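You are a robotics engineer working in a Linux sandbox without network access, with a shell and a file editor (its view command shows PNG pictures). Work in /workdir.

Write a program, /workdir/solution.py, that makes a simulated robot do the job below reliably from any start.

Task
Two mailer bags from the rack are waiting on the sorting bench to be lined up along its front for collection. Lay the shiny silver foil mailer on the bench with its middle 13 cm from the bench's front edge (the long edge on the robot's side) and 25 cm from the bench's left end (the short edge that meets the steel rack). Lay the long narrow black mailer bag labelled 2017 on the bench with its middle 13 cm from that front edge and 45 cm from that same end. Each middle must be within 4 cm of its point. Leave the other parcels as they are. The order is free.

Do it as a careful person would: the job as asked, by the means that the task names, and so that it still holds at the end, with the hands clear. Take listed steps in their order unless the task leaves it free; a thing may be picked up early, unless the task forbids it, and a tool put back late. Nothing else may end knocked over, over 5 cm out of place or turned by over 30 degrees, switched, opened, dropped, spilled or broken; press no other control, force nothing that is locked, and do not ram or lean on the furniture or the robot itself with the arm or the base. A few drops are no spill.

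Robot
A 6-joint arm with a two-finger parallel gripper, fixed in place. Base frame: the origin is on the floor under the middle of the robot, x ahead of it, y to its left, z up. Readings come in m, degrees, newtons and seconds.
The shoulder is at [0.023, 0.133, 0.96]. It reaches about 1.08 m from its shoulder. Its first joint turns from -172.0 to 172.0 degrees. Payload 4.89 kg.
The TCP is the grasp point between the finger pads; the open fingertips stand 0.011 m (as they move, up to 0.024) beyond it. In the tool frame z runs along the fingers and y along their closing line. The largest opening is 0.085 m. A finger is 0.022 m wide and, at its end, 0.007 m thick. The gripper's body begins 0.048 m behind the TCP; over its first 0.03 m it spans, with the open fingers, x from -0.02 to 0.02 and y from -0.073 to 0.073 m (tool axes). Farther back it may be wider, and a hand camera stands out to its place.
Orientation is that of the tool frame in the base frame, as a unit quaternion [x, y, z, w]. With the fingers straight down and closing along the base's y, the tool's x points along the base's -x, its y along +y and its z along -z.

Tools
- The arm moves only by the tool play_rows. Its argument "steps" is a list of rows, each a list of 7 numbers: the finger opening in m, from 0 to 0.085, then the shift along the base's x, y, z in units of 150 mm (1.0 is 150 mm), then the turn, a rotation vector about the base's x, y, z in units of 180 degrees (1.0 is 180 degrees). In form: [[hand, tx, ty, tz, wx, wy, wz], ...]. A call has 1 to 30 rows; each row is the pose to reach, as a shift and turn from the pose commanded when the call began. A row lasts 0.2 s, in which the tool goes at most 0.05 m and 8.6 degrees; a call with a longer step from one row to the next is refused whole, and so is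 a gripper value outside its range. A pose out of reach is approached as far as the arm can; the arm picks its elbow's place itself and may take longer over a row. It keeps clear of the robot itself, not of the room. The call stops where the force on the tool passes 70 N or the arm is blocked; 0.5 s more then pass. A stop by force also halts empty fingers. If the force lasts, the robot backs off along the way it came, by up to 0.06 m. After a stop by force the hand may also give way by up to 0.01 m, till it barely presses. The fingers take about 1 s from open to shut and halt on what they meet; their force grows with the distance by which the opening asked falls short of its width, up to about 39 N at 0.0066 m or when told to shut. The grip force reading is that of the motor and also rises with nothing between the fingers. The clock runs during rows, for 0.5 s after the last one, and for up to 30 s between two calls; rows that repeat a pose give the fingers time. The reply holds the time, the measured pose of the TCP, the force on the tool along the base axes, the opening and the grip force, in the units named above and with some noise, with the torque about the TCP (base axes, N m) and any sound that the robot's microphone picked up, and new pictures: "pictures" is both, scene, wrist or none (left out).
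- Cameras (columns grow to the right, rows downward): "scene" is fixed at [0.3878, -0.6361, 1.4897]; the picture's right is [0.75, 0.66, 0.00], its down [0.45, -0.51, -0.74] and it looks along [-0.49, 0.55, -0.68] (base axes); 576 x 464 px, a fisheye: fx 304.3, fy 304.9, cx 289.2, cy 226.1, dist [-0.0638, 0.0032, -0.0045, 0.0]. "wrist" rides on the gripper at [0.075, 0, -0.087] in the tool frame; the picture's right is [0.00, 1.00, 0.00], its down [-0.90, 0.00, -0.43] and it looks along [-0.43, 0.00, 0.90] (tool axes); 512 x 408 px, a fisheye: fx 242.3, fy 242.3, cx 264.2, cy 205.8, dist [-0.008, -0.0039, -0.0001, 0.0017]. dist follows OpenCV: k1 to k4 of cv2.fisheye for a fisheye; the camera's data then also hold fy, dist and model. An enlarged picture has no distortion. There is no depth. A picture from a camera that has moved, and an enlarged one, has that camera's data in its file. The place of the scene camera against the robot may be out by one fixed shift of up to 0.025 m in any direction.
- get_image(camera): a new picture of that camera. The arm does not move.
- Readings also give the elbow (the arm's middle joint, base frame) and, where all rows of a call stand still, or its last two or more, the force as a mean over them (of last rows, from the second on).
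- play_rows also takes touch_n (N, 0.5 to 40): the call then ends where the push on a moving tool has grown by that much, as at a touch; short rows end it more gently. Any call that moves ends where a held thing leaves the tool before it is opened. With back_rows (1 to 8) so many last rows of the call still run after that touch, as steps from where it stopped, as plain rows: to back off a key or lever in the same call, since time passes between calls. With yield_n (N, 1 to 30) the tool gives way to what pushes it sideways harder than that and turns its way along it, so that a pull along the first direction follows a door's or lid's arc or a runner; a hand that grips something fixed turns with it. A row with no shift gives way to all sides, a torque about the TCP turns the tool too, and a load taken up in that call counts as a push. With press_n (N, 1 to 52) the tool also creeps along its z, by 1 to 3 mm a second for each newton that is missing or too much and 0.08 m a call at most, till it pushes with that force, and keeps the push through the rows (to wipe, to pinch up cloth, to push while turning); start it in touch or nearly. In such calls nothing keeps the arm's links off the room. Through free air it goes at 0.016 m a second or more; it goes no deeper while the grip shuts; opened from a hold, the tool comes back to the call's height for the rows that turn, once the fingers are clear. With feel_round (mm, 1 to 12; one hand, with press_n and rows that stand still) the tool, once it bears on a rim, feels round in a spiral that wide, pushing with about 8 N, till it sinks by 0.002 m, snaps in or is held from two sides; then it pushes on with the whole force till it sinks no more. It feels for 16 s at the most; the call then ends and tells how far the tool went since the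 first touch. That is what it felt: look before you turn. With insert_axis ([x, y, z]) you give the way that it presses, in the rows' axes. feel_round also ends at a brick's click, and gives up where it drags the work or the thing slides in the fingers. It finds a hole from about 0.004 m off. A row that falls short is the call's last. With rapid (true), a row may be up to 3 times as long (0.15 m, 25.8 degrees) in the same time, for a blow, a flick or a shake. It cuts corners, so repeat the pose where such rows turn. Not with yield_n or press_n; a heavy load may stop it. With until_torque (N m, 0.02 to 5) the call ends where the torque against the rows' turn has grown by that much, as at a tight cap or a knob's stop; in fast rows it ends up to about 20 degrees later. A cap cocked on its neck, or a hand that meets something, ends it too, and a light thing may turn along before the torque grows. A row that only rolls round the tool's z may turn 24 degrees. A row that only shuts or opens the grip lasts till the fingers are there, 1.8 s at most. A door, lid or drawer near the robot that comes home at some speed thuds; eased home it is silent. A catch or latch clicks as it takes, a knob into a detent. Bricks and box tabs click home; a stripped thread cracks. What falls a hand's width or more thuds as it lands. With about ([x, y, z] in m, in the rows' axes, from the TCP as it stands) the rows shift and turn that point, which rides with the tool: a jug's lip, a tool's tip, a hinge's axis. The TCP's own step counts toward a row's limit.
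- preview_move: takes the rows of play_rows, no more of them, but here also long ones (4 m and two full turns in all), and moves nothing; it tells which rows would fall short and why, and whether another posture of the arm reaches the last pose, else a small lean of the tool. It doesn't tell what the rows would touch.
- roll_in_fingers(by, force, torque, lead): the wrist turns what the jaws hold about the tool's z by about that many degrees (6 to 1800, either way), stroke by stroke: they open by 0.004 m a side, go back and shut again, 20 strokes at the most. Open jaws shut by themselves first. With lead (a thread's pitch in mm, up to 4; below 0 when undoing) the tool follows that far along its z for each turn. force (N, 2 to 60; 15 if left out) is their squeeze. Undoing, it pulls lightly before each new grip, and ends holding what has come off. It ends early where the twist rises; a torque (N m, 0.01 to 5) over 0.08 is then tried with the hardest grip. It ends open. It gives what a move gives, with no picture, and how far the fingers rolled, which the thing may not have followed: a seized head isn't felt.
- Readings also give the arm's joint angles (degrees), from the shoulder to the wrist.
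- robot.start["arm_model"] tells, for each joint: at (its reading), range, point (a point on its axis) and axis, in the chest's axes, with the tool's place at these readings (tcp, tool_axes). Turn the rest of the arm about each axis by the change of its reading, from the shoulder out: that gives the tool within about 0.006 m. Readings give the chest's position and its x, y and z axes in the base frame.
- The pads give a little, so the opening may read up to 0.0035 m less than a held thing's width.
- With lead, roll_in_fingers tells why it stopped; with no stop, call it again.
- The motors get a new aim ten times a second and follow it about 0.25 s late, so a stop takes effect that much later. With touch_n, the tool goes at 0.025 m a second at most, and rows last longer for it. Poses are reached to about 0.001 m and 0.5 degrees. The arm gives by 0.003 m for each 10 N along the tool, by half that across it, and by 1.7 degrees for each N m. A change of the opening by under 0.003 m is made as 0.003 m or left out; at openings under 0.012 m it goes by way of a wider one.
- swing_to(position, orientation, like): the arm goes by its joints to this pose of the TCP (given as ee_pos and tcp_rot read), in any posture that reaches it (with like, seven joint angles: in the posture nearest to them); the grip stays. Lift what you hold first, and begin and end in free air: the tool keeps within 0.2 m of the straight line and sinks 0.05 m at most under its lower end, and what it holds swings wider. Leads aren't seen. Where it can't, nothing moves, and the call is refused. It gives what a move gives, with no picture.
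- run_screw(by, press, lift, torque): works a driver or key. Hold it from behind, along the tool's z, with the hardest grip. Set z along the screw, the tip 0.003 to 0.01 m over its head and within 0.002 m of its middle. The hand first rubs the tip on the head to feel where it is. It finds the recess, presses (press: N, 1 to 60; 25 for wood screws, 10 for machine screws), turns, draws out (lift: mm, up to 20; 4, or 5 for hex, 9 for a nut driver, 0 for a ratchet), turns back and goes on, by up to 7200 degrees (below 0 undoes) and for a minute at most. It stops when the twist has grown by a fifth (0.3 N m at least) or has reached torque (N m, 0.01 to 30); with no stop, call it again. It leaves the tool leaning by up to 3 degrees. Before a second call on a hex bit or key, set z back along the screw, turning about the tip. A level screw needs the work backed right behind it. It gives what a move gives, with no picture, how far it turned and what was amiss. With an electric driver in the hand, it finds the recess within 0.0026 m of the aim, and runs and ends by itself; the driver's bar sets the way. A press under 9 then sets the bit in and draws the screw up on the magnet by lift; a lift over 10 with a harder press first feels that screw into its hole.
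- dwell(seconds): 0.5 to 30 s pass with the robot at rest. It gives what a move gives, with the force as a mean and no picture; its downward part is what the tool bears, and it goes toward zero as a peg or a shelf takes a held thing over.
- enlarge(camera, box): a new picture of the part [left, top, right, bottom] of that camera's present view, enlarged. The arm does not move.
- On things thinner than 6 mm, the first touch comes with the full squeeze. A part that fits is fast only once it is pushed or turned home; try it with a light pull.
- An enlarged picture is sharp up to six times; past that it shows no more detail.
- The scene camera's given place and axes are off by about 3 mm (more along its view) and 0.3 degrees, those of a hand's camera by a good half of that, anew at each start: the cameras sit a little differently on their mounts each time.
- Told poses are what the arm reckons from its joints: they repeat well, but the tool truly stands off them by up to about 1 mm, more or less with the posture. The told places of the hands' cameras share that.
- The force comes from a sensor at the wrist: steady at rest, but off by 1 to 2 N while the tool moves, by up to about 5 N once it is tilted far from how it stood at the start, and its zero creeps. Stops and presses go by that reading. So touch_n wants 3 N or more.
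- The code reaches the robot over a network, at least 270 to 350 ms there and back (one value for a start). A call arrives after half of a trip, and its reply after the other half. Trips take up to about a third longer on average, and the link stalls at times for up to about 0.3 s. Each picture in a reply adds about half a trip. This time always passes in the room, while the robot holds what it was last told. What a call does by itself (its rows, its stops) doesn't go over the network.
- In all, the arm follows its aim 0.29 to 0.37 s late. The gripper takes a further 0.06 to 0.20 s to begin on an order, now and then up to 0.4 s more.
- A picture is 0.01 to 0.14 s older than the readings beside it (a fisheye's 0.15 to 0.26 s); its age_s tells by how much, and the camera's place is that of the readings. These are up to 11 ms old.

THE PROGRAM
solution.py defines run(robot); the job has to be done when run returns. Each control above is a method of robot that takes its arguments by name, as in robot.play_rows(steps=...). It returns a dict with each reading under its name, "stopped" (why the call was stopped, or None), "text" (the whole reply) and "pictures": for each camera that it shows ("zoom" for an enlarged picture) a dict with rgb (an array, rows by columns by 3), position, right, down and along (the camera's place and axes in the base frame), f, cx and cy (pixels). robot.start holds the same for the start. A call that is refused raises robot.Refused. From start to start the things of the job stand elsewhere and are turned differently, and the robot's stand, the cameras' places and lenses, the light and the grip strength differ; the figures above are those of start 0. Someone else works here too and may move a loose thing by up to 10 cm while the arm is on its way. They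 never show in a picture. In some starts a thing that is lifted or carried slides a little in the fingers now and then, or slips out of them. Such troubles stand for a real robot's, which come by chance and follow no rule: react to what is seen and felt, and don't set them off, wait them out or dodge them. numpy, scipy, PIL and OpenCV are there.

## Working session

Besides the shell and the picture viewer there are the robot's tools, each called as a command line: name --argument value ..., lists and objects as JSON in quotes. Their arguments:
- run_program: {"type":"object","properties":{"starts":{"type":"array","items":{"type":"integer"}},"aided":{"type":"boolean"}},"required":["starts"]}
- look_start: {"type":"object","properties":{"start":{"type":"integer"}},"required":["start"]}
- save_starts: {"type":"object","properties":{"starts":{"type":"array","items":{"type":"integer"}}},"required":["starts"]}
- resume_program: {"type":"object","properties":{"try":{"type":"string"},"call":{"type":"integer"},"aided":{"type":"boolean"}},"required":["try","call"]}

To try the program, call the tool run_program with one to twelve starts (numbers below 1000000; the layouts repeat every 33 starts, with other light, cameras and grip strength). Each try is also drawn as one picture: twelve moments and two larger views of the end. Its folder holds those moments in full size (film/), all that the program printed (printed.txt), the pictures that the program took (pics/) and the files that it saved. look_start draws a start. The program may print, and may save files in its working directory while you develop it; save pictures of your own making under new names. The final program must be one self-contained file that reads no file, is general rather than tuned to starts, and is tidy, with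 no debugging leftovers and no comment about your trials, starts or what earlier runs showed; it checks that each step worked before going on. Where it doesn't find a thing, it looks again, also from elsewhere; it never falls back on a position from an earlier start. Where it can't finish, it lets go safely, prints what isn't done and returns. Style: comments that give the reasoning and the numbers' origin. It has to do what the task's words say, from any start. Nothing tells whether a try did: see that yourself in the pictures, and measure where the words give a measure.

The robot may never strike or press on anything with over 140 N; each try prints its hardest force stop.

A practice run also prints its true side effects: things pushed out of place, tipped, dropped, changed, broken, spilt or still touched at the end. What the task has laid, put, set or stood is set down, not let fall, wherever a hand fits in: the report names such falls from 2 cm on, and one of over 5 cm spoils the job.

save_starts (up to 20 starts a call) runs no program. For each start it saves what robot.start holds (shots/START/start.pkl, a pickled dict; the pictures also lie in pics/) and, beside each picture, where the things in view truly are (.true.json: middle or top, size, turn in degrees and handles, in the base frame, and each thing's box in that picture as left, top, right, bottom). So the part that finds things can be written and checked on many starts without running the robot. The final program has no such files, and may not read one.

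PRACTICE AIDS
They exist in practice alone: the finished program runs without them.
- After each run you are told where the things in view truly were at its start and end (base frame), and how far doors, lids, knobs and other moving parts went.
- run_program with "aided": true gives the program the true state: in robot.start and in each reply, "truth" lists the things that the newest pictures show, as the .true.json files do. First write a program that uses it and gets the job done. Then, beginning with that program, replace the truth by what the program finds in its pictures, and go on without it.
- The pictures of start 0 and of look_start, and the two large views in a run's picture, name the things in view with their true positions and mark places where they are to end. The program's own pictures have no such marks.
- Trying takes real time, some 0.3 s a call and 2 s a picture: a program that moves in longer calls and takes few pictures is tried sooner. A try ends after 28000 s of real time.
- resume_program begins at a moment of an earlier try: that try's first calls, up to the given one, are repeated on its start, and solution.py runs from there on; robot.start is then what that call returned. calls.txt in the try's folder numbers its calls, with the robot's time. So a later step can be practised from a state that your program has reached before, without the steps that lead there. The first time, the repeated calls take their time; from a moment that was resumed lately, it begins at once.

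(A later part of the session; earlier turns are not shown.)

```bash
cd /workdir && ls && wc -l main.py && cat main.py
```

```text
data.py
dbg.py
exp1.py
exp2.py
exp3.py
exp4.py
exp5.py
lib.py
main.py
main_v1.py
mont.py
p1.py
p2.py
p3.py
per.py
pics
runs
score.py
shots
solution.py
start0
stats.py
t1.py
t10.py
t11.py
t12.py
t13.py
t14.py
t15.py
t2.py
t3.py
t4.py
t5.py
t6.py
t7.py
t8.py
t9.py
tab.py
tv.py
var.py
vis0.py
770 main.py
"""Line up the foil mailer and the long black mailer along the front of the sorting bench.

Everything is found with the wrist camera: first the bench's front edge, height and left end,
then the two mailers. Both are wider than the jaws but soft, so each is taken by gathering its
middle between the fingers, carried low, set down square to the edge and measured again.
"""
from dataclasses import dataclass

import cv2
import numpy as np
from scipy import ndimage, stats
from scipy.spatial.transform import Rotation

UP = np.array([0.0, 0.0, 1.0])

OPEN = 0.085        # the jaws' largest opening
PINCH = 0.018       # a mailer's gathered middle; squeezed flat, the film creeps out of the pads

# Heights of the TCP over the bench's top. The open fingertips are 0.011 m lower, the shut
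# ones 0.024 m; the mailers are up to 0.05 m high and the boxes behind them 0.07 m.
SURVEY = 0.30       # half a metre of bench to either side is in view
HOVER = 0.17        # clear of all parcels, with one mailer and its surroundings in view
LAST_LOOK = 0.075   # the fingertips just clear a mailer
GRIP = 0.026        # the fingertips press the mailer's flanks down and sweep the top as they shut
RELEASE = 0.039     # a held mailer lies on the top again
CARRY = 0.058       # it hangs about 0.04 m under the TCP, so it just clears the top
CARRY_OVER = 0.105  # and here it clears the other mailer

ACCEPT = 0.025      # of the 0.04 m allowed; the rest is kept for the error of measuring
TRIES = 6           # grips per mailer


class GiveUp(Exception):
    """The job cannot be finished; the message says why."""


# ---------------------------------------------------------------- pictures

class View:
    """A wrist picture, and which of its pixels show the room rather than the gripper."""

    def __init__(self, reply):
        self.cam = reply["pictures"]["wrist"]
        self.eye = np.asarray(self.cam["position"], float)
        self.axes = np.array([self.cam[k] for k in ("right", "down", "along")], float)
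        self.rgb = np.asarray(self.cam["rgb"], np.float32)
        self.rays, off_axis = self._rays()
        # The lens's image circle ends 63 degrees off its axis.
        self.usable = (off_axis < np.radians(61)) & ~self._gripper(reply)

    def _radius(self, angle):
        """OpenCV's fisheye model: angle off the axis -> radius in focal lengths."""
        return angle * (1 + sum(k * angle ** (2 * i + 2) for i, k in enumerate(self.cam["dist"])))

    def _rays(self):
        rows, cols = np.indices(self.rgb.shape[:2])
        x = (cols - self.cam["cx"]) / self.cam["f"]
        y = (rows - self.cam["cy"]) / self.cam["fy"]
        radius = np.hypot(x, y) + 1e-9
        table = np.linspace(0, 1.5, 300)
        angle = np.interp(radius, self._radius(table), table)
        scale = np.sin(angle) / radius
        return np.dstack([x * scale, y * scale, np.cos(angle)]) @ self.axes, angle

    def _gripper(self, reply):
        """Pixels whose rays pass through the gripper, taken as a flat outline 24 mm thick."""
        to_tool = Rotation.from_quat(reply["tcp_rot"]).as_matrix()
        eye = (self.eye - reply["ee_pos"]) @ to_tool
        rays = self.rays @ to_tool
        inner = reply["opening"] / 2
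        tip = 0.024 - 0.013 * (reply["opening"] / 0.085) ** 2
        hidden = np.zeros(rays.shape[:2], bool)
        for x in (0.012, 0.0, -0.012):
            run = (x - eye[0]) / np.minimum(rays[..., 0], -1e-6)
            y, z = np.abs(eye[1] + run * rays[..., 1]), eye[2] + run * rays[..., 2]
            back = tip - z
            finger = (back > 0) & (y > inner - 0.5 * np.maximum(back - 0.036, 0)) & (
                y < inner + np.interp(back, [0, 0.03, 0.036, 0.08], [0.008, 0.014, 0.032, 0.05]))
            hidden |= finger | (z < -0.048)
        # 6 px cover the camera's mounting error and the blur.
        return ndimage.binary_dilation(hidden, iterations=6)

    def sample(self, points):
        """The colours at a grid of points (base frame), and which of the points are in sight."""
        x, y, z = np.moveaxis((points - self.eye) @ self.axes.T, -1, 0)
        radius = np.hypot(x, y) + 1e-9
        scale = self._radius(np.minimum(np.arctan2(radius, z), 1.5)) / radius
        cols = (self.cam["cx"] + self.cam["f"] * x * scale).astype(np.float32)
        rows = (self.cam["cy"] + self.cam["fy"] * y * scale).astype(np.float32)
        seen = cv2.remap(self.usable.astype(np.float32), cols, rows, cv2.INTER_LINEAR) > 0.99
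        return cv2.remap(self.rgb, cols, rows, cv2.INTER_LINEAR), seen


# ---------------------------------------------------------------- the bench

@dataclass
class Bench:
    """The bench's frame: u runs right along the front edge, v away from the robot, h up."""
    origin: np.ndarray
    inward: np.ndarray

    @property
    def along(self):
        return np.cross(self.inward, UP)

    @property
    def facing(self):
        """The heading of v, in degrees from the base's x."""
        return np.degrees(np.arctan2(self.inward[1], self.inward[0]))

    def point(self, u, v, h=0.0):
        u, v, h = (np.asarray(x, float)[..., None] for x in (u, v, h))
        return self.origin + u * self.along + v * self.inward + h * UP

    def coords(self, point):
        offset = np.asarray(point) - self.origin
        return np.array([offset @ self.along, offset @ self.inward, offset @ UP])


def straightest(points, tolerance):
    """The line through most of these 2-D points, as (a point, its direction, the inliers)."""
    if len(points) < 10:
        return None
    pairs = np.random.default_rng(0).integers(len(points), size=(300, 2))
    best = np.zeros(len(points), bool)
    for a, b in points[pairs]:
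        length = np.linalg.norm(b - a)
        if length > 0.05:
            near = np.abs((points - a) @ [a[1] - b[1], b[0] - a[0]]) < tolerance * length
            if near.sum() > best.sum():
                best = near
    if best.sum() < 10:
        return None
    centre = points[best].mean(axis=0)
    return centre, np.linalg.svd(points[best] - centre, full_matrices=False)[2][0], points[best]


def frame_from_line(centre, direction, height):
    """The bench's frame for a front edge on this line, with u = 0 nearest to the robot."""
    inward = np.array([-direction[1], direction[0], 0.0])
    distance = centre @ inward[:2]
    return Bench(distance * inward + height * UP, np.sign(distance) * inward)


def brightness_steps(grey, seen):
    """For each row, the column (to a fraction) where dark turns to bright most sharply.

    Rows without a clear step give NaN. The top is over twice as bright as the floor, except
    where a lamp is mirrored in it; a rise by a quarter is asked for.
    """
    slope = ndimage.gaussian_filter1d(grey, 1.5, axis=1, order=1)
    slope[~ndimage.binary_erosion(seen, np.ones((1, 13)))] = 0
    steps = np.full(len(grey), np.nan)
    for row, col in enumerate(slope.argmax(axis=1)):
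        if slope[row, col] > 0 and grey[row, col + 5] > 1.25 * grey[row, col - 5]:
            weights = np.maximum(slope[row, col - 4:col + 5], 0) ** 2
            steps[row] = col + weights @ np.arange(-4, 5) / weights.sum()
    return steps


def rough_edge(view, height):
    """The bench's frame from one picture, supposing the top to lie at this height; or None.

    The top is the largest bright patch, and the front edge is the longest straight part of
    its outline. A wrong height shifts that line but does not turn it.
    """
    grey = cv2.GaussianBlur(view.rgb.mean(axis=2), (0, 0), 1.5)
    looks_down = view.usable & (view.rays[..., 2] < -0.35)
    bright = looks_down & (grey > 0.65 * np.percentile(grey[looks_down], 97))
    labels, count = ndimage.label(ndimage.binary_opening(bright, iterations=3))
    if count == 0:
        return None
    top = labels == 1 + np.bincount(labels.ravel())[1:].argmax()
    outline = top & ~ndimage.binary_erosion(top) & ndimage.binary_erosion(looks_down, iterations=5)
    rays = view.rays[outline]
    line = straightest((view.eye + rays * (height - view.eye[2]) / rays[:, 2:])[:, :2], 0.006)
    # Half a metre rules out the lamps' reflections in the floor and the parcels' sides.
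    if line is None or np.ptp(line[2] @ line[1]) < 0.5:
        return None
    return frame_from_line(line[0], line[1], height)


def exact_edge(view, rough):
    """The same, to a fraction of a pixel, from above, where the edge stands against the floor."""
    u, v = np.meshgrid(np.arange(-0.35, 0.35, 0.004), np.arange(-0.06, 0.06, 0.001), indexing="ij")
    u += rough.coords(view.eye)[0]
    rgb, seen = view.sample(rough.point(u, v))
    steps = brightness_steps(rgb.mean(axis=2), seen)
    found = np.isfinite(steps)
    line = straightest(rough.point(u[found, 0], v[0, 0] + 0.001 * steps[found])[:, :2], 0.0015)
    if line is None or len(line[2]) < 50:
        return None
    return frame_from_line(line[0], line[1], rough.origin[2])


def edge_height(views, rough):
    """The height at which two views put the front edge on the same line; or None."""
    edges = [exact_edge(view, rough) for view in views]
    if any(edge is None for edge in edges) or edges[0].inward @ edges[1].inward < 0.9995:
        return None
    # Seen along the edge, each view gives a ray: v = offset + slope * (z - supposed height).
    offsets = [-edge.coords(views[0].eye)[1] for edge in edges]
    eyes = [edge.coords(view.eye) for edge, view in zip(edges, views)]
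    slopes = [eye[1] / eye[2] for eye in eyes]
    if abs(slopes[0] - slopes[1]) < 0.15:
        return None
    return rough.origin[2] + (offsets[1] - offsets[0]) / (slopes[0] - slopes[1])


def left_end(view, bench):
    """u of the bench's left end, or None. Only the front 18 cm count: there the floor lies
    beyond the end, farther back the rack does."""
    eye_u = bench.coords(view.eye)[0]
    u, v = np.meshgrid(np.arange(eye_u - 0.55, eye_u + 0.1, 0.002), np.arange(0.02, 0.18, 0.004))
    rgb, seen = view.sample(bench.point(u, v))
    grey = rgb.mean(axis=2)
    if not seen.any():
        return None
    # The step must be the leftmost one: that of a dark parcel has more bench to its left.
    on_top = seen & (grey > 0.7 * np.percentile(grey[seen], 90))
    first = np.where(on_top.any(axis=1), on_top.argmax(axis=1), -100)
    seen &= np.abs(np.arange(u.shape[1]) - first[:, None]) < 20
    ends = u[0, 0] + 0.002 * brightness_steps(grey, seen)
    ends = ends[np.isfinite(ends)]
    if len(ends) == 0:
        return None
    agreed = ends[np.abs(ends - np.median(ends)) < 0.005]
    return agreed.mean() if len(agreed) > 0.6 * len(grey) else None


# ---------------------------------------------------------------- the mailers

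CELL = 0.0025       # m per cell of a top view
SEAM = 0.015        # height of a lying mailer's seam, which is its outline from above


@dataclass
class Mailer:
    name: str
    length: float
    width: float
    shiny: bool
    goal: tuple                 # (u, v) in the bench's frame
    spot: np.ndarray = None     # (u, v) of its middle, as last seen
    turn: float = 0.0           # its long axis, degrees anticlockwise from v
    in_view: bool = False       # the latest search found it
    tries: int = 0

    @property
    def skew(self):
        """Its turn from square to the edge, -90 to 90 degrees: either end may point inward."""
        return (self.turn + 90) % 180 - 90

    @property
    def laid(self):
        """Near its point, and square enough (25 degrees) to stay off its neighbour."""
        return self.in_view and abs(self.skew) <= 25 and np.linalg.norm(self.spot - self.goal) <= ACCEPT

    def box(self, spot, turn, margin=0.0):
        """Its outline there as OpenCV's rotated rectangle, in mm."""
        return tuple(1000 * np.asarray(spot)), (1000 * (self.width + margin), 1000 * (self.length + margin)), turn


@dataclass
class Sighting:
    spot: np.ndarray
    turn: float
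    score: float
    seen: float                 # the share of the outline that is in sight
    filled: float               # the share that is of the right material
    label: float                # the share that is white


def axes(turn):
    """Unit vectors (u, v) across and along a thing that is turned by so many degrees from v."""
    sin, cos = np.sin(np.radians(turn)), np.cos(np.radians(turn))
    return np.array([[cos, sin], [-sin, cos]])


def morph(mask, operation, radius):
    size = 2 * round(radius / CELL) + 1
    disc = cv2.getStructuringElement(cv2.MORPH_ELLIPSE, (size, size))
    return cv2.morphologyEx(mask.astype(np.uint8), operation, disc) > 0


def summed(cells, kernel):
    return cv2.filter2D(cells, -1, kernel, borderType=cv2.BORDER_CONSTANT)


def made_whole(mask):
    """Each patch of up to a mailer's size (0.027 m2) filled out to its enclosing rectangle, or
    its hull if it is no such shape. That adds a label, glints and the waist left by a pinch."""
    whole = mask.astype(np.uint8)
    for contour in cv2.findContours(whole, cv2.RETR_EXTERNAL, cv2.CHAIN_APPROX_SIMPLE)[0]:
        hull = cv2.convexHull(contour)
        box = np.rint(cv2.boxPoints(cv2.minAreaRect(hull))).astype(np.int32)
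        area = cv2.contourArea(hull)
        if area * CELL ** 2 < 0.033:
            cv2.fillConvexPoly(whole, box if area > 0.7 * cv2.contourArea(box) else hull, 1)
    return whole > 0


class TopView:
    """The front of the bench as one picture shows it, from straight above, sorted by material."""

    def __init__(self, view, bench):
        self.eye = eye = bench.coords(view.eye)
        self.u, self.v = np.meshgrid(np.arange(eye[0] - 0.55, eye[0] + 0.55, CELL),
                                     np.arange(-0.1, 0.5, CELL))
        rgb, seen = view.sample(bench.point(self.u, self.v, SEAM))
        # Where a ray goes on past the top's edge, the dark floor would pass for black film.
        onward = eye[2] / (eye[2] - SEAM)
        on_top = np.minimum(eye[0] + (self.u - eye[0]) * onward, eye[1] + (self.v - eye[1]) * onward)
        self.seen = seen & (on_top > 0.006)

        # Log ratios to the bare top's colour, so that exposure and colour cast drop out.
        # Bare top is what is smooth and among the brighter cells of the front strip.
        colour = np.log(cv2.GaussianBlur(rgb, (0, 0), 0.8) + 5)
        light = colour.mean(axis=2)
        grain = np.sqrt(cv2.GaussianBlur((light - cv2.GaussianBlur(light, (0, 0), 2)) ** 2, (0, 0), 2))
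        strip = self.seen & (self.v < 0.3)
        if strip.sum() < 1000:
            self.seen[:] = False
            self.black = self.foil = self.white = self.seen
            return
        bare = strip & (light > np.percentile(light[strip], 90) - 0.35)
        bare &= grain <= np.median(grain[bare])
< truncated lines 371-504 >
...lf):
        return np.array(self.reply["ee_pos"], float)

    @property
    def pose(self):
        """Position, lean and heading, as they are measured now."""
        tool = Rotation.from_quat(self.reply["tcp_rot"])
        axis = np.cross(tool.apply(UP), UP)
        lean = axis / max(np.linalg.norm(axis), 1e-9) * np.arcsin(min(np.linalg.norm(axis), 1))
        x, y, _ = (Rotation.from_rotvec(-lean) * tool).apply([-1, 0, 0])
        return np.r_[self.position, lean, np.arctan2(y, x)]

    @staticmethod
    def orientation(pose):
        return Rotation.from_rotvec(pose[3:6]) * Rotation.from_euler("yz", [np.pi, pose[6]])

    def lean(self, position):
        """The least outward lean (a rotation vector) that brings `position` in reach; or None."""
        x, y, z = position - self.shoulder
        out = np.sqrt(x * x + y * y - self.sideways ** 2)
        bearing = np.arctan2(y, x) - np.arctan2(self.sideways, out)
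        for angle in np.radians(np.arange(0, 45, 0.5)):
            sin, cos = np.sin(angle), np.cos(angle)
            if np.hypot(out - self.wrist * cos - self.tool * sin,
                        z - self.wrist * sin + self.tool * cos) <= self.stretch:
                return angle * np.array([np.sin(bearing), -np.cos(bearing), 0])
        return None

    def follow(self, waypoints, step=0.04, **options):
        """Go through (position, heading in degrees) by rows of at most `step` m; True on arrival.

        The heading is counted through as a number, since the short way round can run into the
        last joint's stop. Rows count from the commanded pose, which is not told; the measured
        one stands in for it, and is up to 0.01 m off it after a touch.
        """
        poses = [self.pose]
        for position, heading in waypoints:
            lean = self.lean(position)
            if lean is None:
                return False
            start, end = poses[-1], np.r_[position, lean, np.radians(heading)]
            # A row may go 0.05 m and 8.6 degrees: 0.04 m and 7 degrees at the most are used.
            count = int(max(np.linalg.norm((end - start)[:3]),
                            np.linalg.norm((end - start)[3:]) * 0.04 / np.radians(7)) / step) + 1
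            poses += list(np.linspace(start, end, count + 1)[1:])
        for first in range(0, len(poses) - 1, 30):
            start, *chunk = poses[first:first + 31]
            rows = [[self.opening, *((pose - start)[:3] / 0.15).tolist(),
                     *((self.orientation(pose) * self.orientation(start).inv()).as_rotvec() / np.pi).tolist()]
                    for pose in chunk]
            self.reply = self.robot.play_rows(steps=rows, **options)
            if self.reply["stopped"] or np.linalg.norm(self.position - chunk[-1][:3]) > 0.02:
                return False
        return True

    def set_jaws(self, opening):
        """A first row that only works the jaws lasts till they are there; a second steadies them."""
        self.opening = opening
        self.reply = self.robot.play_rows(steps=[[opening, 0, 0, 0, 0, 0, 0]] * 2)

    def wait(self, seconds):
        self.reply = self.robot.dwell(seconds=seconds)

    def look(self):
        """A picture at rest: two still rows outlast the arm's lag and the picture's age."""
        self.reply = self.robot.play_rows(steps=[[self.opening, 0, 0, 0, 0, 0, 0]] * 2, pictures="wrist")
        return View(self.reply)


# ---------------------------------------------------------------- the job

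class Job:
    def __init__(self, robot):
        self.arm = Arm(robot)
        self.start_view = View(robot.start)
        self.bench = None
        # Goals from the task; sizes are those of the bags' outlines seen from above.
        self.foil = Mailer("silver foil mailer", 0.19, 0.113, True, (0.25, 0.13))
        self.black = Mailer("black mailer 2017", 0.228, 0.108, False, (0.45, 0.13))
        self.mailers = (self.foil, self.black)

    def other(self, mailer):
        return self.black if mailer is self.foil else self.foil

    def here(self):
        """The hand's u, v, h and turn (degrees anticlockwise from v)."""
        return np.r_[self.bench.coords(self.arm.position), np.degrees(self.arm.pose[6]) - self.bench.facing]

    def move(self, *waypoints, **options):
        """Go through waypoints (u, v, h, turn) of the bench's frame; True on arrival."""
        return self.arm.follow([(self.bench.point(u, v, h), self.bench.facing + turn)
                                for u, v, h, turn in waypoints], **options)

    def move_to_height(self, h, **options):
        u, v, _, turn = self.here()
        return self.move((u, v, h, turn), **options)

    def look_from(self, u, v, h, turn=0.0):
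        """Take a picture from there, or from as near as the arm reaches, rising clear first."""
        if self.here()[2] < HOVER - 0.02:
            self.move_to_height(HOVER)
        point = self.bench.point(u, v, h)
        while self.arm.lean(point) is None:
            point += 0.02 * (self.arm.shoulder - point)
        if not self.move((*self.bench.coords(point), turn)) and self.arm.reply["stopped"]:
            raise GiveUp(f"the arm was stopped on its way ({self.arm.reply['stopped']})")
        return self.arm.look()

    # ---- finding the bench

    def first_sight_of_bench(self):
        """A rough frame. The height supposed here, a usual workbench's, is measured next."""
        bench = rough_edge(self.start_view, 0.8)
        bearings = [45, 20, 70, 0]      # round the side to which the arm stands at the start
        while bench is None:
            if not bearings:
                raise GiveUp("the bench was not found")
            bearing = bearings.pop(0)
            position = np.array([0.62 * np.cos(np.radians(bearing)), 0.62 * np.sin(np.radians(bearing)), 1.1])
            self.arm.follow([(position, bearing)])
            bench = rough_edge(self.arm.look(), 0.8)
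        return bench

    def measure_bench(self):
        """Put the frame's origin at the top's front left corner."""
        self.bench = self.first_sight_of_bench()
        # The camera is 0.075 m behind the TCP. Right above the edge it gives the edge's line
        # whatever the height; lower and farther in it gives the height.
        for u in (-0.1, -0.2, 0.0):
            above = self.look_from(u, 0.09, SURVEY)
            edge = exact_edge(above, self.bench) or rough_edge(above, self.bench.origin[2])
            if edge is None:
                continue
            self.bench = edge
            height = edge_height((above, self.look_from(u, 0.17, HOVER)), self.bench)
            if height is None or abs(height - self.bench.origin[2]) > 0.1:
                continue
            self.bench.origin[2] = height
            self.bench = exact_edge(above, self.bench) or self.bench
            end = left_end(above, self.bench)
            if end is not None:
                # The top's edges are rounded, so that its bright face ends 5 mm inside them
                # and its outline stands 3 mm under it.
                self.bench.origin = self.bench.point(end - 0.005, -0.005, 0.003)
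                return
        raise GiveUp("the bench's front left corner could not be measured")

    # ---- finding the mailers

    def sight(self, top, mailer):
        """Note where this view shows the mailer, if it shows it well."""
        found = top.find(mailer)
        # From over 45 degrees aside, a bag's bulge would shift its outline.
        aside = abs(found.spot[0] - top.eye[0]) > top.eye[2]
        # At first sight the black one must show its label, about a tenth of its face.
        unlabelled = mailer.spot is None and not mailer.shiny and found.label < 0.015
        if found.seen < 0.75 or found.score < 0.3 or aside or unlabelled:
            return False
        mailer.spot, mailer.turn = found.spot, found.turn
        return True

    def search(self, first):
        """Look from above, first at this place along the bench, till both mailers are seen."""
        for mailer in self.mailers:
            mailer.in_view = False
        for u, v in ((first, 0.1), (0.7, 0.1), (0.35, 0.1), (0.95, 0.06), (0.55, 0.2), (0.85, 0.16)):
            top = TopView(self.look_from(u, v, SURVEY), self.bench)
            for mailer in self.mailers:
                mailer.in_view = mailer.in_view or self.sight(top, mailer)
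            if all(mailer.in_view for mailer in self.mailers):
                return

    # ---- moving a mailer

    def hand_turn(self, mailer):
        """The jaws close across the mailer's width. Of the two headings that do so, the nearer
        one is taken, if it is within 105 degrees of v, which the last joint allows."""
        turns = [turn for turn in mailer.skew + np.array([-180, 0, 180]) if abs(turn) <= 105]
        return min(turns, key=lambda turn: abs(turn - self.here()[3]))

    def still_there(self, mailer):
        """Seen from close by, the bag's ends are partly hidden: only the fit across it is exact."""
        found = TopView(self.arm.look(), self.bench).find(mailer)
        across, along = np.abs(axes(mailer.turn) @ (found.spot - mailer.spot))
        return found.filled > 0.6 * found.seen and across < 0.018 and along < 0.045

    def close_in(self, mailer):
        """Press the open fingers onto the mailer's middle. It can be moved while the hand is on
        its way, so it is looked at from close above, at the last moment and once in touch."""
        for _ in range(4):
            aim = mailer.spot
            top = TopView(self.look_from(*aim, HOVER, self.hand_turn(mailer)), self.bench)
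            if not self.sight(top, mailer):
                return False
            self.sight(top, self.other(mailer))
            if np.linalg.norm(mailer.spot - aim) > 0.03:
                continue
            mailer.spot, mailer.turn = top.centred(mailer)
            turn = self.hand_turn(mailer)
            if not self.move((*mailer.spot, HOVER - 0.03, turn), (*mailer.spot, LAST_LOOK, turn), step=0.025):
                return False
            if not self.still_there(mailer):
                continue
            self.move((*mailer.spot, GRIP, turn), step=0.005, touch_n=12)
            if self.here()[2] < GRIP + 0.03 and self.still_there(mailer):
                return True
        return False

    def holding(self):
        """Empty jaws read up to 0.3 N, gathered film 2 N and more. A slack grip is renewed once."""
        if self.arm.reply["grasp_force"] < 2:
            self.arm.set_jaws(max(self.arm.opening - 0.005, 0.012))
        return self.arm.reply["grasp_force"] > 0.8

    def route(self, mailer):
        """Waypoints to the goal: off the parcels behind first, then along the front strip while
        turning square. Low all the way, so that a slip is no fall, except over the other mailer."""
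        u, v, _, turn = self.here()
        start, lane, goal = np.array([(u, v, turn), (u, min(v, mailer.goal[1]), turn), (*mailer.goal, 0)])
        poses = [start]
        for end in (lane, goal):
            count = int(np.abs((end - poses[-1]) / [0.02, 0.02, 4]).max()) + 1
            poses += list(np.linspace(poses[-1], end, count + 1)[1:])
        heights = np.full(len(poses), CARRY)
        other = self.other(mailer)
        if other.spot is not None:
            obstacle = other.box(other.spot, other.turn)
            for index, pose in enumerate(poses):
                if cv2.rotatedRectangleIntersection(mailer.box(pose[:2], pose[2], 0.01), obstacle)[0]:
                    # Ramps of 16 mm a waypoint lead up to and down from the high stretch.
                    heights = np.maximum(heights, CARRY_OVER - 0.016 * np.abs(np.arange(len(poses)) - index))
        return [(u, v, h, turn) for (u, v, turn), h in zip(poses, heights)]

    def carry(self, mailer):
        """Pinch the mailer, take it to its goal and lower it onto the top, unless it gets away."""
        self.arm.set_jaws(PINCH)
        if not self.holding():
            return
        route = self.route(mailer)
        if not (self.move(route[0], step=0.012) and self.holding()):
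            return
        arrived = self.move(*route[1:], step=0.03)
        mailer.spot = self.here()[:2]
        if arrived and self.holding():
            self.move((*mailer.goal, RELEASE, 0.0), step=0.005, touch_n=8)

    def let_go(self):
        """Open the jaws, but only low down, in case they still hold something."""
        if self.arm.opening < OPEN:
            if self.here()[2] > RELEASE + 0.012:
                self.move_to_height(RELEASE, step=0.005, touch_n=4)
            self.arm.set_jaws(OPEN)

    def withdraw(self, mailer):
        """Take the opened hand off the mailer.

        A fingertip can stay caught in a fold of the film and would take the bag up with it.
        So the hand steps 0.03 m aside just over the bag, then back and a little higher, and
        looks whether the bag follows. If it does, the hand waits low down while the bag's own
        weight draws it off the finger, which can take minutes.
        """
        *spot, h, turn = self.here()
        aside = spot + 0.03 * axes(turn)[0]
        low = max(h, RELEASE) + 0.013

        def edges_from(place, height):
            self.move((*place, height, turn), step=0.01)
            return flank_edges(self.arm.look(), self.bench, spot, turn)

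        for _ in range(20):
            first, second = edges_from(spot, low + 0.01), edges_from(aside, low + 0.01)
            if not shifted(first, second) and not shifted(second, edges_from(spot, low + 0.028)):
                return
            self.move((*spot, low, turn), step=0.01)
            self.arm.wait(15)
        raise GiveUp(f"the {mailer.name} does not come off the fingers")

    def lay_mailers(self):
        """The foil goes first: its point is the farther, so nothing passes over a laid mailer."""
        self.search(0.7)
        while True:
            waiting = [m for m in self.mailers if m.in_view and not m.laid and m.tries < TRIES]
            if not waiting:
                return
            mailer = waiting[0]
            mailer.tries += 1
            mailer.in_view = False
            if self.close_in(mailer):
                self.carry(mailer)
                self.let_go()
                self.withdraw(mailer)
            # Near the goals, the view from between them measures both.
            u = self.here()[0]
            self.search(0.35 if u < 0.55 else min(u, 0.85))


def run(robot):
    job = Job(robot)
    try:
        job.measure_bench()
        job.lay_mailers()
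    except (GiveUp, robot.Refused) as trouble:
        print(f"Stopped early: {trouble}.")
        job.let_go()
    for mailer in job.mailers:
        if mailer.laid:
            print(f"The {mailer.name} lies {100 * mailer.spot[1]:.1f} cm from the front edge "
                  f"and {100 * mailer.spot[0]:.1f} cm from the left end.")
        else:
            print(f"Not done: the {mailer.name} is not laid at its point.")
```

```bash
cd /workdir && sed -n 300,462p main.py; cat dbg.py; cat stats.py
```

```text
    return whole > 0


class TopView:
    """The front of the bench as one picture shows it, from straight above, sorted by material."""

    def __init__(self, view, bench):
        self.eye = eye = bench.coords(view.eye)
        self.u, self.v = np.meshgrid(np.arange(eye[0] - 0.55, eye[0] + 0.55, CELL),
                                     np.arange(-0.1, 0.5, CELL))
        rgb, seen = view.sample(bench.point(self.u, self.v, SEAM))
        # Where a ray goes on past the top's edge, the dark floor would pass for black film.
        onward = eye[2] / (eye[2] - SEAM)
        on_top = np.minimum(eye[0] + (self.u - eye[0]) * onward, eye[1] + (self.v - eye[1]) * onward)
        self.seen = seen & (on_top > 0.006)

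        # Log ratios to the bare top's colour, so that exposure and colour cast drop out.
        # Bare top is what is smooth and among the brighter cells of the front strip.
        colour = np.log(cv2.GaussianBlur(rgb, (0, 0), 0.8) + 5)
        light = colour.mean(axis=2)
        grain = np.sqrt(cv2.GaussianBlur((light - cv2.GaussianBlur(light, (0, 0), 2)) ** 2, (0, 0), 2))
        strip = self.seen & (self.v < 0.3)
        if strip.sum() < 1000:
            self.seen[:] = False
            self.black = self.foil = self.white = self.seen
            return
        bare = strip & (light > np.percentile(light[strip], 90) - 0.35)
        bare &= grain <= np.median(grain[bare])
        red, green, blue = np.moveaxis(colour - np.median(colour[bare], axis=0), -1, 0)
        light = (red + green + blue) / 3
        yellow = (red + green) / 2 - blue

        # Black film has a tenth of the top's brightness; the foil's darkest creases have a
        # third and are narrow.
        dark = morph(self.seen & (light < -1.1), cv2.MORPH_OPEN, 0.005)
        self.white = self.seen & (light > -0.1)

        # The foil mirrors the room: darker and warmer than the bluish top (yellow 0.07 to 0.2),
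        # and crinkled all over. A shadow is darker too, but neither warm nor crinkled. Card is
        # far redder, the white bag is brighter and the mint bag greener.
        card = morph(self.seen & (red - green > 0.13) & (yellow > 0.3), cv2.MORPH_OPEN, 0.005)
        card = ndimage.binary_fill_holes(card)
        other = morph(morph(dark, cv2.MORPH_OPEN, 0.0125) | card | ~self.seen, cv2.MORPH_DILATE, 0.005)
        warm = (yellow - 0.06 * light > 0.055) & (light > -0.6)
        crinkled = (grain > 0.035) & (yellow - 0.06 * light > 0.025)
        foil = (warm | crinkled) & (light < -0.08) & (red - green > -0.05) & ~other
        foil = morph(morph(foil, cv2.MORPH_CLOSE, 0.0075), cv2.MORPH_OPEN, 0.0125)
        self.black, self.foil = dark, foil

    def outline(self, mailer, turn, grown=0.0):
        """A kernel that is 1 inside the mailer's outline and 0 outside, with a soft rim."""
        steps = np.arange(-68, 69) * CELL
        offsets = np.abs(np.dstack(np.meshgrid(steps, steps)) @ axes(turn).T)
        inside = (np.array([mailer.width, mailer.length]) / 2 - offsets).min(axis=2)
        return np.clip(0.5 + (inside + grown) / 0.015, 0, 1).astype(np.float32)

    def find(self, mailer):
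        """Fit the mailer's outline to the cells of its material; a perfect fit scores 1.

        Cells out of sight count neither way, so a finger in front of it or an end over the
        bench's edge does not shift the fit. The same material in a ring round the outline
        counts against it, which rules out the wider dark bag, the mat and the scale.
        """
        material = made_whole(self.foil if mailer.shiny else self.black) & self.seen
        cells = material.astype(np.float32)
        votes = np.where(material, 1, np.where(self.seen, -0.8, -0.1)).astype(np.float32)
        # Away from where it was (it may have been moved by 0.1 m), only a clear match will do.
        away = np.inf if mailer.spot is None else np.hypot(self.u - mailer.spot[0], self.v - mailer.spot[1])
        doubt = np.interp(away, [0.12, 0.2], [0, 0.35])
        beyond = (self.v < 0) | (self.v > 0.32)     # off the bench, or out of the arm's reach

        def fit(turn):
            inside = self.outline(mailer, turn)
            ring = self.outline(mailer, turn, 0.035) - self.outline(mailer, turn, 0.012)
            score = (summed(votes, inside) - summed(cells, ring)) / inside.sum() - doubt
            score[beyond] = -1
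            cell = np.unravel_index(score.argmax(), score.shape)
            return score[cell], turn, cell

        coarse = max(fit(turn) for turn in range(-90, 90, 12))
        score, turn, cell = max(fit(coarse[1] + change) for change in range(-6, 7, 2))
        inside = self.outline(mailer, turn)
        shares = [float(summed(mask.astype(np.float32), inside)[cell] / inside.sum())
                  for mask in (self.seen, material, self.white & material)]
        return Sighting(np.array([self.u[cell], self.v[cell]]), turn, float(score), *shares)

    def centred(self, mailer):
        """The mailer's spot and turn, set right by its two long edges where they are in sight.

        The label cuts into one corner and skews the outline's fit by up to 8 mm and 5 degrees.
        A finger that lands that much higher on the bag's flank digs in and stays caught.
        """
        x, y = np.arange(-75, 76) / 1000, np.arange(-120, 121, 3) / 1000
        points = mailer.spot + np.dstack(np.meshgrid(x, y)) @ axes(mailer.turn)
        cols, rows = np.moveaxis((points - (self.u[0, 0], self.v[0, 0])) / CELL, -1, 0).astype(np.float32)
        material, seen = (cv2.remap(mask.astype(np.float32), cols, rows, cv2.INTER_LINEAR) > 0.5
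                          for mask in (self.foil if mailer.shiny else self.black, self.seen))
        # A cross-section counts if it is all in sight and ends on both sides.
        first, last = material.argmax(axis=1), len(x) - 1 - material[:, ::-1].argmax(axis=1)
        whole = np.array([1 < a and b < len(x) - 2 and row[a - 2:b + 3].all()
                          for row, a, b in zip(seen, first, last)])
        # The middle 0.11 m are free of the label and give the direction; the outermost points
        # to either side of that direction give the middle.
        inner = np.abs(y) < 0.055
        if whole[inner].mean() < 0.7:
            return mailer.spot, mailer.turn
        slope = stats.theilslopes((x[first] + x[last])[whole & inner] / 2, y[whole & inner])[0]
        offset = ((x[first] - slope * y)[whole].min() + (x[last] - slope * y)[whole].max()) / 2
        return mailer.spot + offset * axes(mailer.turn)[0], mailer.turn - np.degrees(slope)


def flank_edges(view, bench, spot, turn):
    """How brightness changes across a mailer held at `spot`, on the half that no finger hides."""
    offsets = np.dstack(np.meshgrid(np.arange(-0.12, 0.12, CELL), np.arange(-0.09, -0.02, CELL)))
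    u, v = np.moveaxis(spot + offsets @ axes(turn), -1, 0)
    rgb, seen = view.sample(bench.point(u, v, SEAM))
    seen = ndimage.binary_erosion(seen & (np.minimum(u, v) > 0.025), np.ones((1, 9)))
    # Glints and the hand's shadow move with the hand. The opening takes out the first; the
    # second is soft, about 0.013 a cell where the foil's edge gives 0.08.
    light = ndimage.grey_opening(np.log(rgb.mean(axis=2) + 5), 7)
    slope = ndimage.gaussian_filter(light, 2, order=(0, 1))
    return (slope - np.clip(slope, -0.02, 0.02)) * seen


def shifted(before, after):
    """Whether two such maps match best at a shift of over 5 mm, which parallax cannot give."""
    shifts = np.arange(-24, 25)
    match = np.array([(np.roll(before, shift, axis=1) * after).sum() for shift in shifts])
    return match[np.abs(shifts) <= 2].max() < match.max()


# ---------------------------------------------------------------- the arm

class Arm:
    """Straight moves of the TCP, with the fingers down as far as the arm's reach allows.

    A pose is a position, a lean (the rotation vector from fingers straight down) and a heading:
    the way the hand's camera faces, with the jaws closing across it.
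    """

    def __init__(self, robot):
        self.robot = robot
        self.reply = robot.start
        self.opening = OPEN
        # The link lengths, from the joints' places in the arm's model.
        model = robot.start["arm_model"]
        point = np.array(model["point"]) + robot.start["chest position"]
        tcp = np.array(model["tcp"]) + robot.start["chest position"]
        across = np.array(model["axis"][1])

        def in_plane(vector):
            return np.linalg.norm(vector - across * (vector @ across))

        self.shoulder = point[0]
        self.sideways = abs((tcp - point[0]) @ across)
        self.wrist = abs(np.cross(across, UP) @ (point[6] - point[4]))
        self.tool = point[4][2] - tcp[2]
        # 8 mm short of full stretch leaves the elbow bent by 15 degrees.
        self.stretch = in_plane(point[3] - point[1]) + in_plane(point[4] - point[3]) - 0.008

    @property
    def position(self):
        return np.array(self.reply["ee_pos"], float)


# ======== development logging only
import pickle as _pk
_run = run
_LOG = []
_F = open('trace.txt', 'w')
def _say(*a): print(*a, file=_F, flush=True)
def _wrap(cls, name, show):
    f = getattr(cls, name)
    def g(self, *a, **k):
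        r = f(self, *a, **k); show(self, r, a, k); return r
    setattr(cls, name, g)
def _st(j):
    r = j.arm.reply
    return f"t{r['t']} at{np.round(j.here()*[1000,1000,1000,1]).astype(int)} ln{np.degrees(np.linalg.norm(j.arm.pose[3:6])):.0f} op{r['opening']*1000:.1f} gf{r['grasp_force']} Fz{r.get('mean force', r['wrist_force'])[2]} {(r['stopped'] or '')[:60]} {r.get('sound','')}"
_wrap(TopView, 'find', lambda s, r, a, k: _say(f"    find {a[0].name[:6]} {np.round(r.spot*1000).astype(int)} {r.turn} sc{r.score:.2f} sn{r.seen:.2f} fl{r.filled:.2f} lb{r.label:.3f}"))
_wrap(Job, 'move', lambda s, r, a, k: _say('  move', '' if r else 'FALSE', _st(s)))
_wrap(Job, 'holding', lambda s, r, a, k: _say('  HOLD', r, _st(s)))
_wrap(Job, 'close_in', lambda s, r, a, k: _say('CLOSE_IN', a[0].name, r))
_wrap(Job, 'carry', lambda s, r, a, k: _say('CARRY', a[0].name, s.here()[2] < .05 and s.arm.reply['grasp_force'] > .8))
_wrap(Job, 'measure_bench', lambda s, r, a, k: _say('BENCH', *np.round(s.bench.origin, 4), *np.round(s.bench.inward, 4)))
_wrap(Arm, 'look', lambda s, r, a, k: _LOG.append({k: v for k, v in s.reply.items() if k != 'text'}))
_wrap(Job, 'withdraw', lambda s, r, a, k: _say('WITHDRAW', a[0].name))
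_sh = shifted
def shifted(a, b):
    r = _sh(a, b); c = np.array([(np.roll(a, k, axis=1) * b).sum() for k in range(-24, 25)]) / (np.sqrt((a * a).sum() * (b * b).sum()) + 1e-9)
    _say('  SHIFT', r, (c.argmax() - 24) * 2.5, f'{c.max():.2f} {c[22:27].max():.2f} e{np.abs(a).max():.3f}'); return r
def run(robot):
    try: _run(robot)
    finally: _pk.dump(_LOG, open('log.pkl', 'wb'))
"""per-run summary of the pinches"""
import sys,glob,re,numpy as np
for pat in sys.argv[1:]:
  for run in sorted(glob.glob(f'runs/{pat}*')):
    T=open(run+'/trace.txt').read(); out=[]
    for m in re.finditer(r'CLOSE_IN (\w)[^\n]*True\n(.*?)WITHDRAW [^\n]*\n',T,re.S):
        H=re.findall(r'HOLD \w+ t\S+ at\[[^\]]*\] ln(\d+) op(\S+) gf(\S+) Fz(\S+)',m[2]); ok=re.search(r'CARRY.*True',m[2])
        F=re.search(r'find '+m[1]+r'\w+ +\[ *(-?\d+) +(-?\d+)\] (-?\d+)',T[m.end():]); goal=250 if m[1]=='s' else 450
        S=re.findall(r'SHIFT (\w+) (\S+) (\S+) (\S+)',m[2]); n=sum(x[0]=='True' for x in S)
        out.append(f"{m[1]} gf{H[0][2]}>{H[-1][2]} "+(f"du{int(F[1])-goal:+d}/{F[3]}" if ok else 'LOST')+f" c{min(x[3] for x in S)}"+(f' SNAG{n}' if n else '')+(f' ln{H[0][0]}' if int(H[0][0])>9 else ''))
    print(run.split('start')[1],' | '.join(out), 'CIF' if re.search('CLOSE_IN.*False',T) else '')
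```

```bash
cd /workdir && ls runs | tail -15 && python3 stats.py 018 && cat tv.py && cat data.py | head -40 && cat tab.py
```

```text
016_start67
016_start68
017_start58
018_start69
018_start70
018_start71
018_start72
018_start73
018_start74
018_start75
018_start76
018_start77
018_start78
018_start79
018_start81
69 s gf6.2>2.7 du+4/2 c0.73 | b gf6.3>4.1 du+3/-2 c0.98 
70 s gf7.8>3.3 du+1/2 c0.78 ln11 | b gf9.0>5.9 du+7/-2 c0.98 
71 s gf5.9>4.4 du+2/2 c0.83 | b gf7.7>5.3 du+5/0 c0.99 
72 s gf4.3>3.5 du+0/-4 c0.78 | b gf9.7>5.5 du+7/0 c0.98 
73 s gf4.3>2.9 du+3/2 c0.85 | b gf6.9>4.7 du+6/0 c0.93 
74 s gf4.0>2.9 du+1/4 c0.80 | b gf7.7>3.8 du+7/-6 c0.98 
75 s gf2.0>2.2 du-3/-4 c0.79 | b gf3.7>3.4 du+4/6 c0.94 
76 s gf5.4>3.6 du+1/-4 c0.75 | b gf5.5>4.0 du+6/-8 c0.99 
77 s gf7.4>3.9 du-1/0 c0.86 | b gf5.8>4.8 du+9/4 c0.93 
78 s gf3.1>5.0 du-1/2 c0.81 | b gf6.6>4.8 du+4/0 c0.98 
79 s gf7.2>6.3 du+0/2 c0.83 | b gf5.4>3.2 du+4/2 c0.98 
81 s gf7.0>3.6 du+0/2 c0.83 | b gf7.7>3.6 du+5/0 c0.98 
"""tv.py run idx... : draws top views of logged looks"""
import sys,cv2,numpy as np,pickle,importlib
from main import *
def bench_of(run):
    for l in open(f'runs/{run}/trace.txt'):
        if l.startswith('BENCH'):
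            x=list(map(float,l.split()[1:7])); return Bench(np.array(x[:3]),np.array(x[3:]))
FOIL=Mailer("silver foil mailer", 0.19, 0.113, True, (0.25, 0.13)); BLACK=Mailer("black mailer 2017", 0.228, 0.108, False, (0.45, 0.13))
def tile(r,b,tag='',half=0.4):
    v=View(r); t=TopView(v,b)
    rgb,seen=v.sample(b.point(t.u,t.v,SEAM))
    im=rgb.copy(); im[~t.seen]*=.5; im[t.black&~ndimage.binary_erosion(t.black)]=(255,0,0); im[t.foil&~ndimage.binary_erosion(t.foil)]=(0,0,255)
    im=np.ascontiguousarray(im.astype(np.uint8)); txt=[tag]
    for m in (FOIL,BLACK):
        f=t.find(m); txt.append(f'{m.name[:5]} {np.round(f.spot*1000).astype(int)} {f.turn} sc{f.score:.2f} sn{f.seen:.2f} lb{f.label:.2f}')
        c=((f.spot[0]-t.u[0,0])/CELL,(f.spot[1]-t.v[0,0])/CELL)
        cv2.polylines(im,[np.rint(cv2.boxPoints((c,(m.width/CELL,m.length/CELL),f.turn))).astype(np.int32)],True,(0,255,0),1)
    k=int((0.55-half)/CELL); im=np.ascontiguousarray(cv2.resize(im[::-1,k:im.shape[1]-k][20:-20],None,fx=2,fy=2)[...,::-1])
    for i,s in enumerate(txt): cv2.putText(im,s,(5,15+16*i),0,.5,(0,255,255),1)
    return im
def sheet(tiles,cols=3):
    h=min(t.shape[0] for t in tiles); w=min(t.shape[1] for t in tiles); tiles=[t[:h,:w] for t in tiles]
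    while len(tiles)%cols: tiles.append(tiles[0]*0)
    cv2.imwrite('pics/a.png',np.vstack([np.hstack(tiles[i:i+cols]) for i in range(0,len(tiles),cols)]))
if __name__=='__main__':
    tiles=[]
    for a in sys.argv[1:]:
        run,idx=a.split(':'); L=pickle.load(open(f'runs/{run}/log.pkl','rb'))
        for i in idx.split(','):
            r=min(L,key=lambda r:abs(r['t']-float(i[1:]))) if i[0]=='t' else L[int(i)]
            tiles.append(tile(r,bench_of(run),f"{run} t{r['t']} h{r['ee_pos'][2]-.78:.3f}"))
    sheet(tiles)
import glob,pickle,numpy as np
def load(pat='runs/009_*/rec.pkl'):
    out=[]
    for f in sorted(glob.glob(pat)):
        c,rec=pickle.load(open(f,'rb'))
        out.append((f.split('/')[1],c,{r[0]:dict(pictures={'wrist':r[1]},ee_pos=r[2],tcp_rot=r[3],opening=r[4],truth=r[5]) for r in rec}))
    return out
import json,pickle,numpy as np
for s in range(33):
    d=pickle.load(open(f'shots/{s}/start.pkl','rb'))
    T={}
    for c in('scene','wrist'):
        for t in json.load(open(f'shots/{s}/pics/000_{c}.true.json'))['things']: T[t['name']]=t
    print(s,d['ee_pos'],d['chest position'][2],'sc',d['pictures']['scene']['position'],d['pictures']['scene']['rgb'].shape,d['pictures']['scene'].get('model'),d['pictures']['wrist']['rgb'].shape,d['pictures']['wrist']['f'],d['pictures']['wrist'].get('model'))
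    for n,t in T.items(): print('     ',n,t.get('centre',t.get('top')),t['size'],t['yaw'])
```

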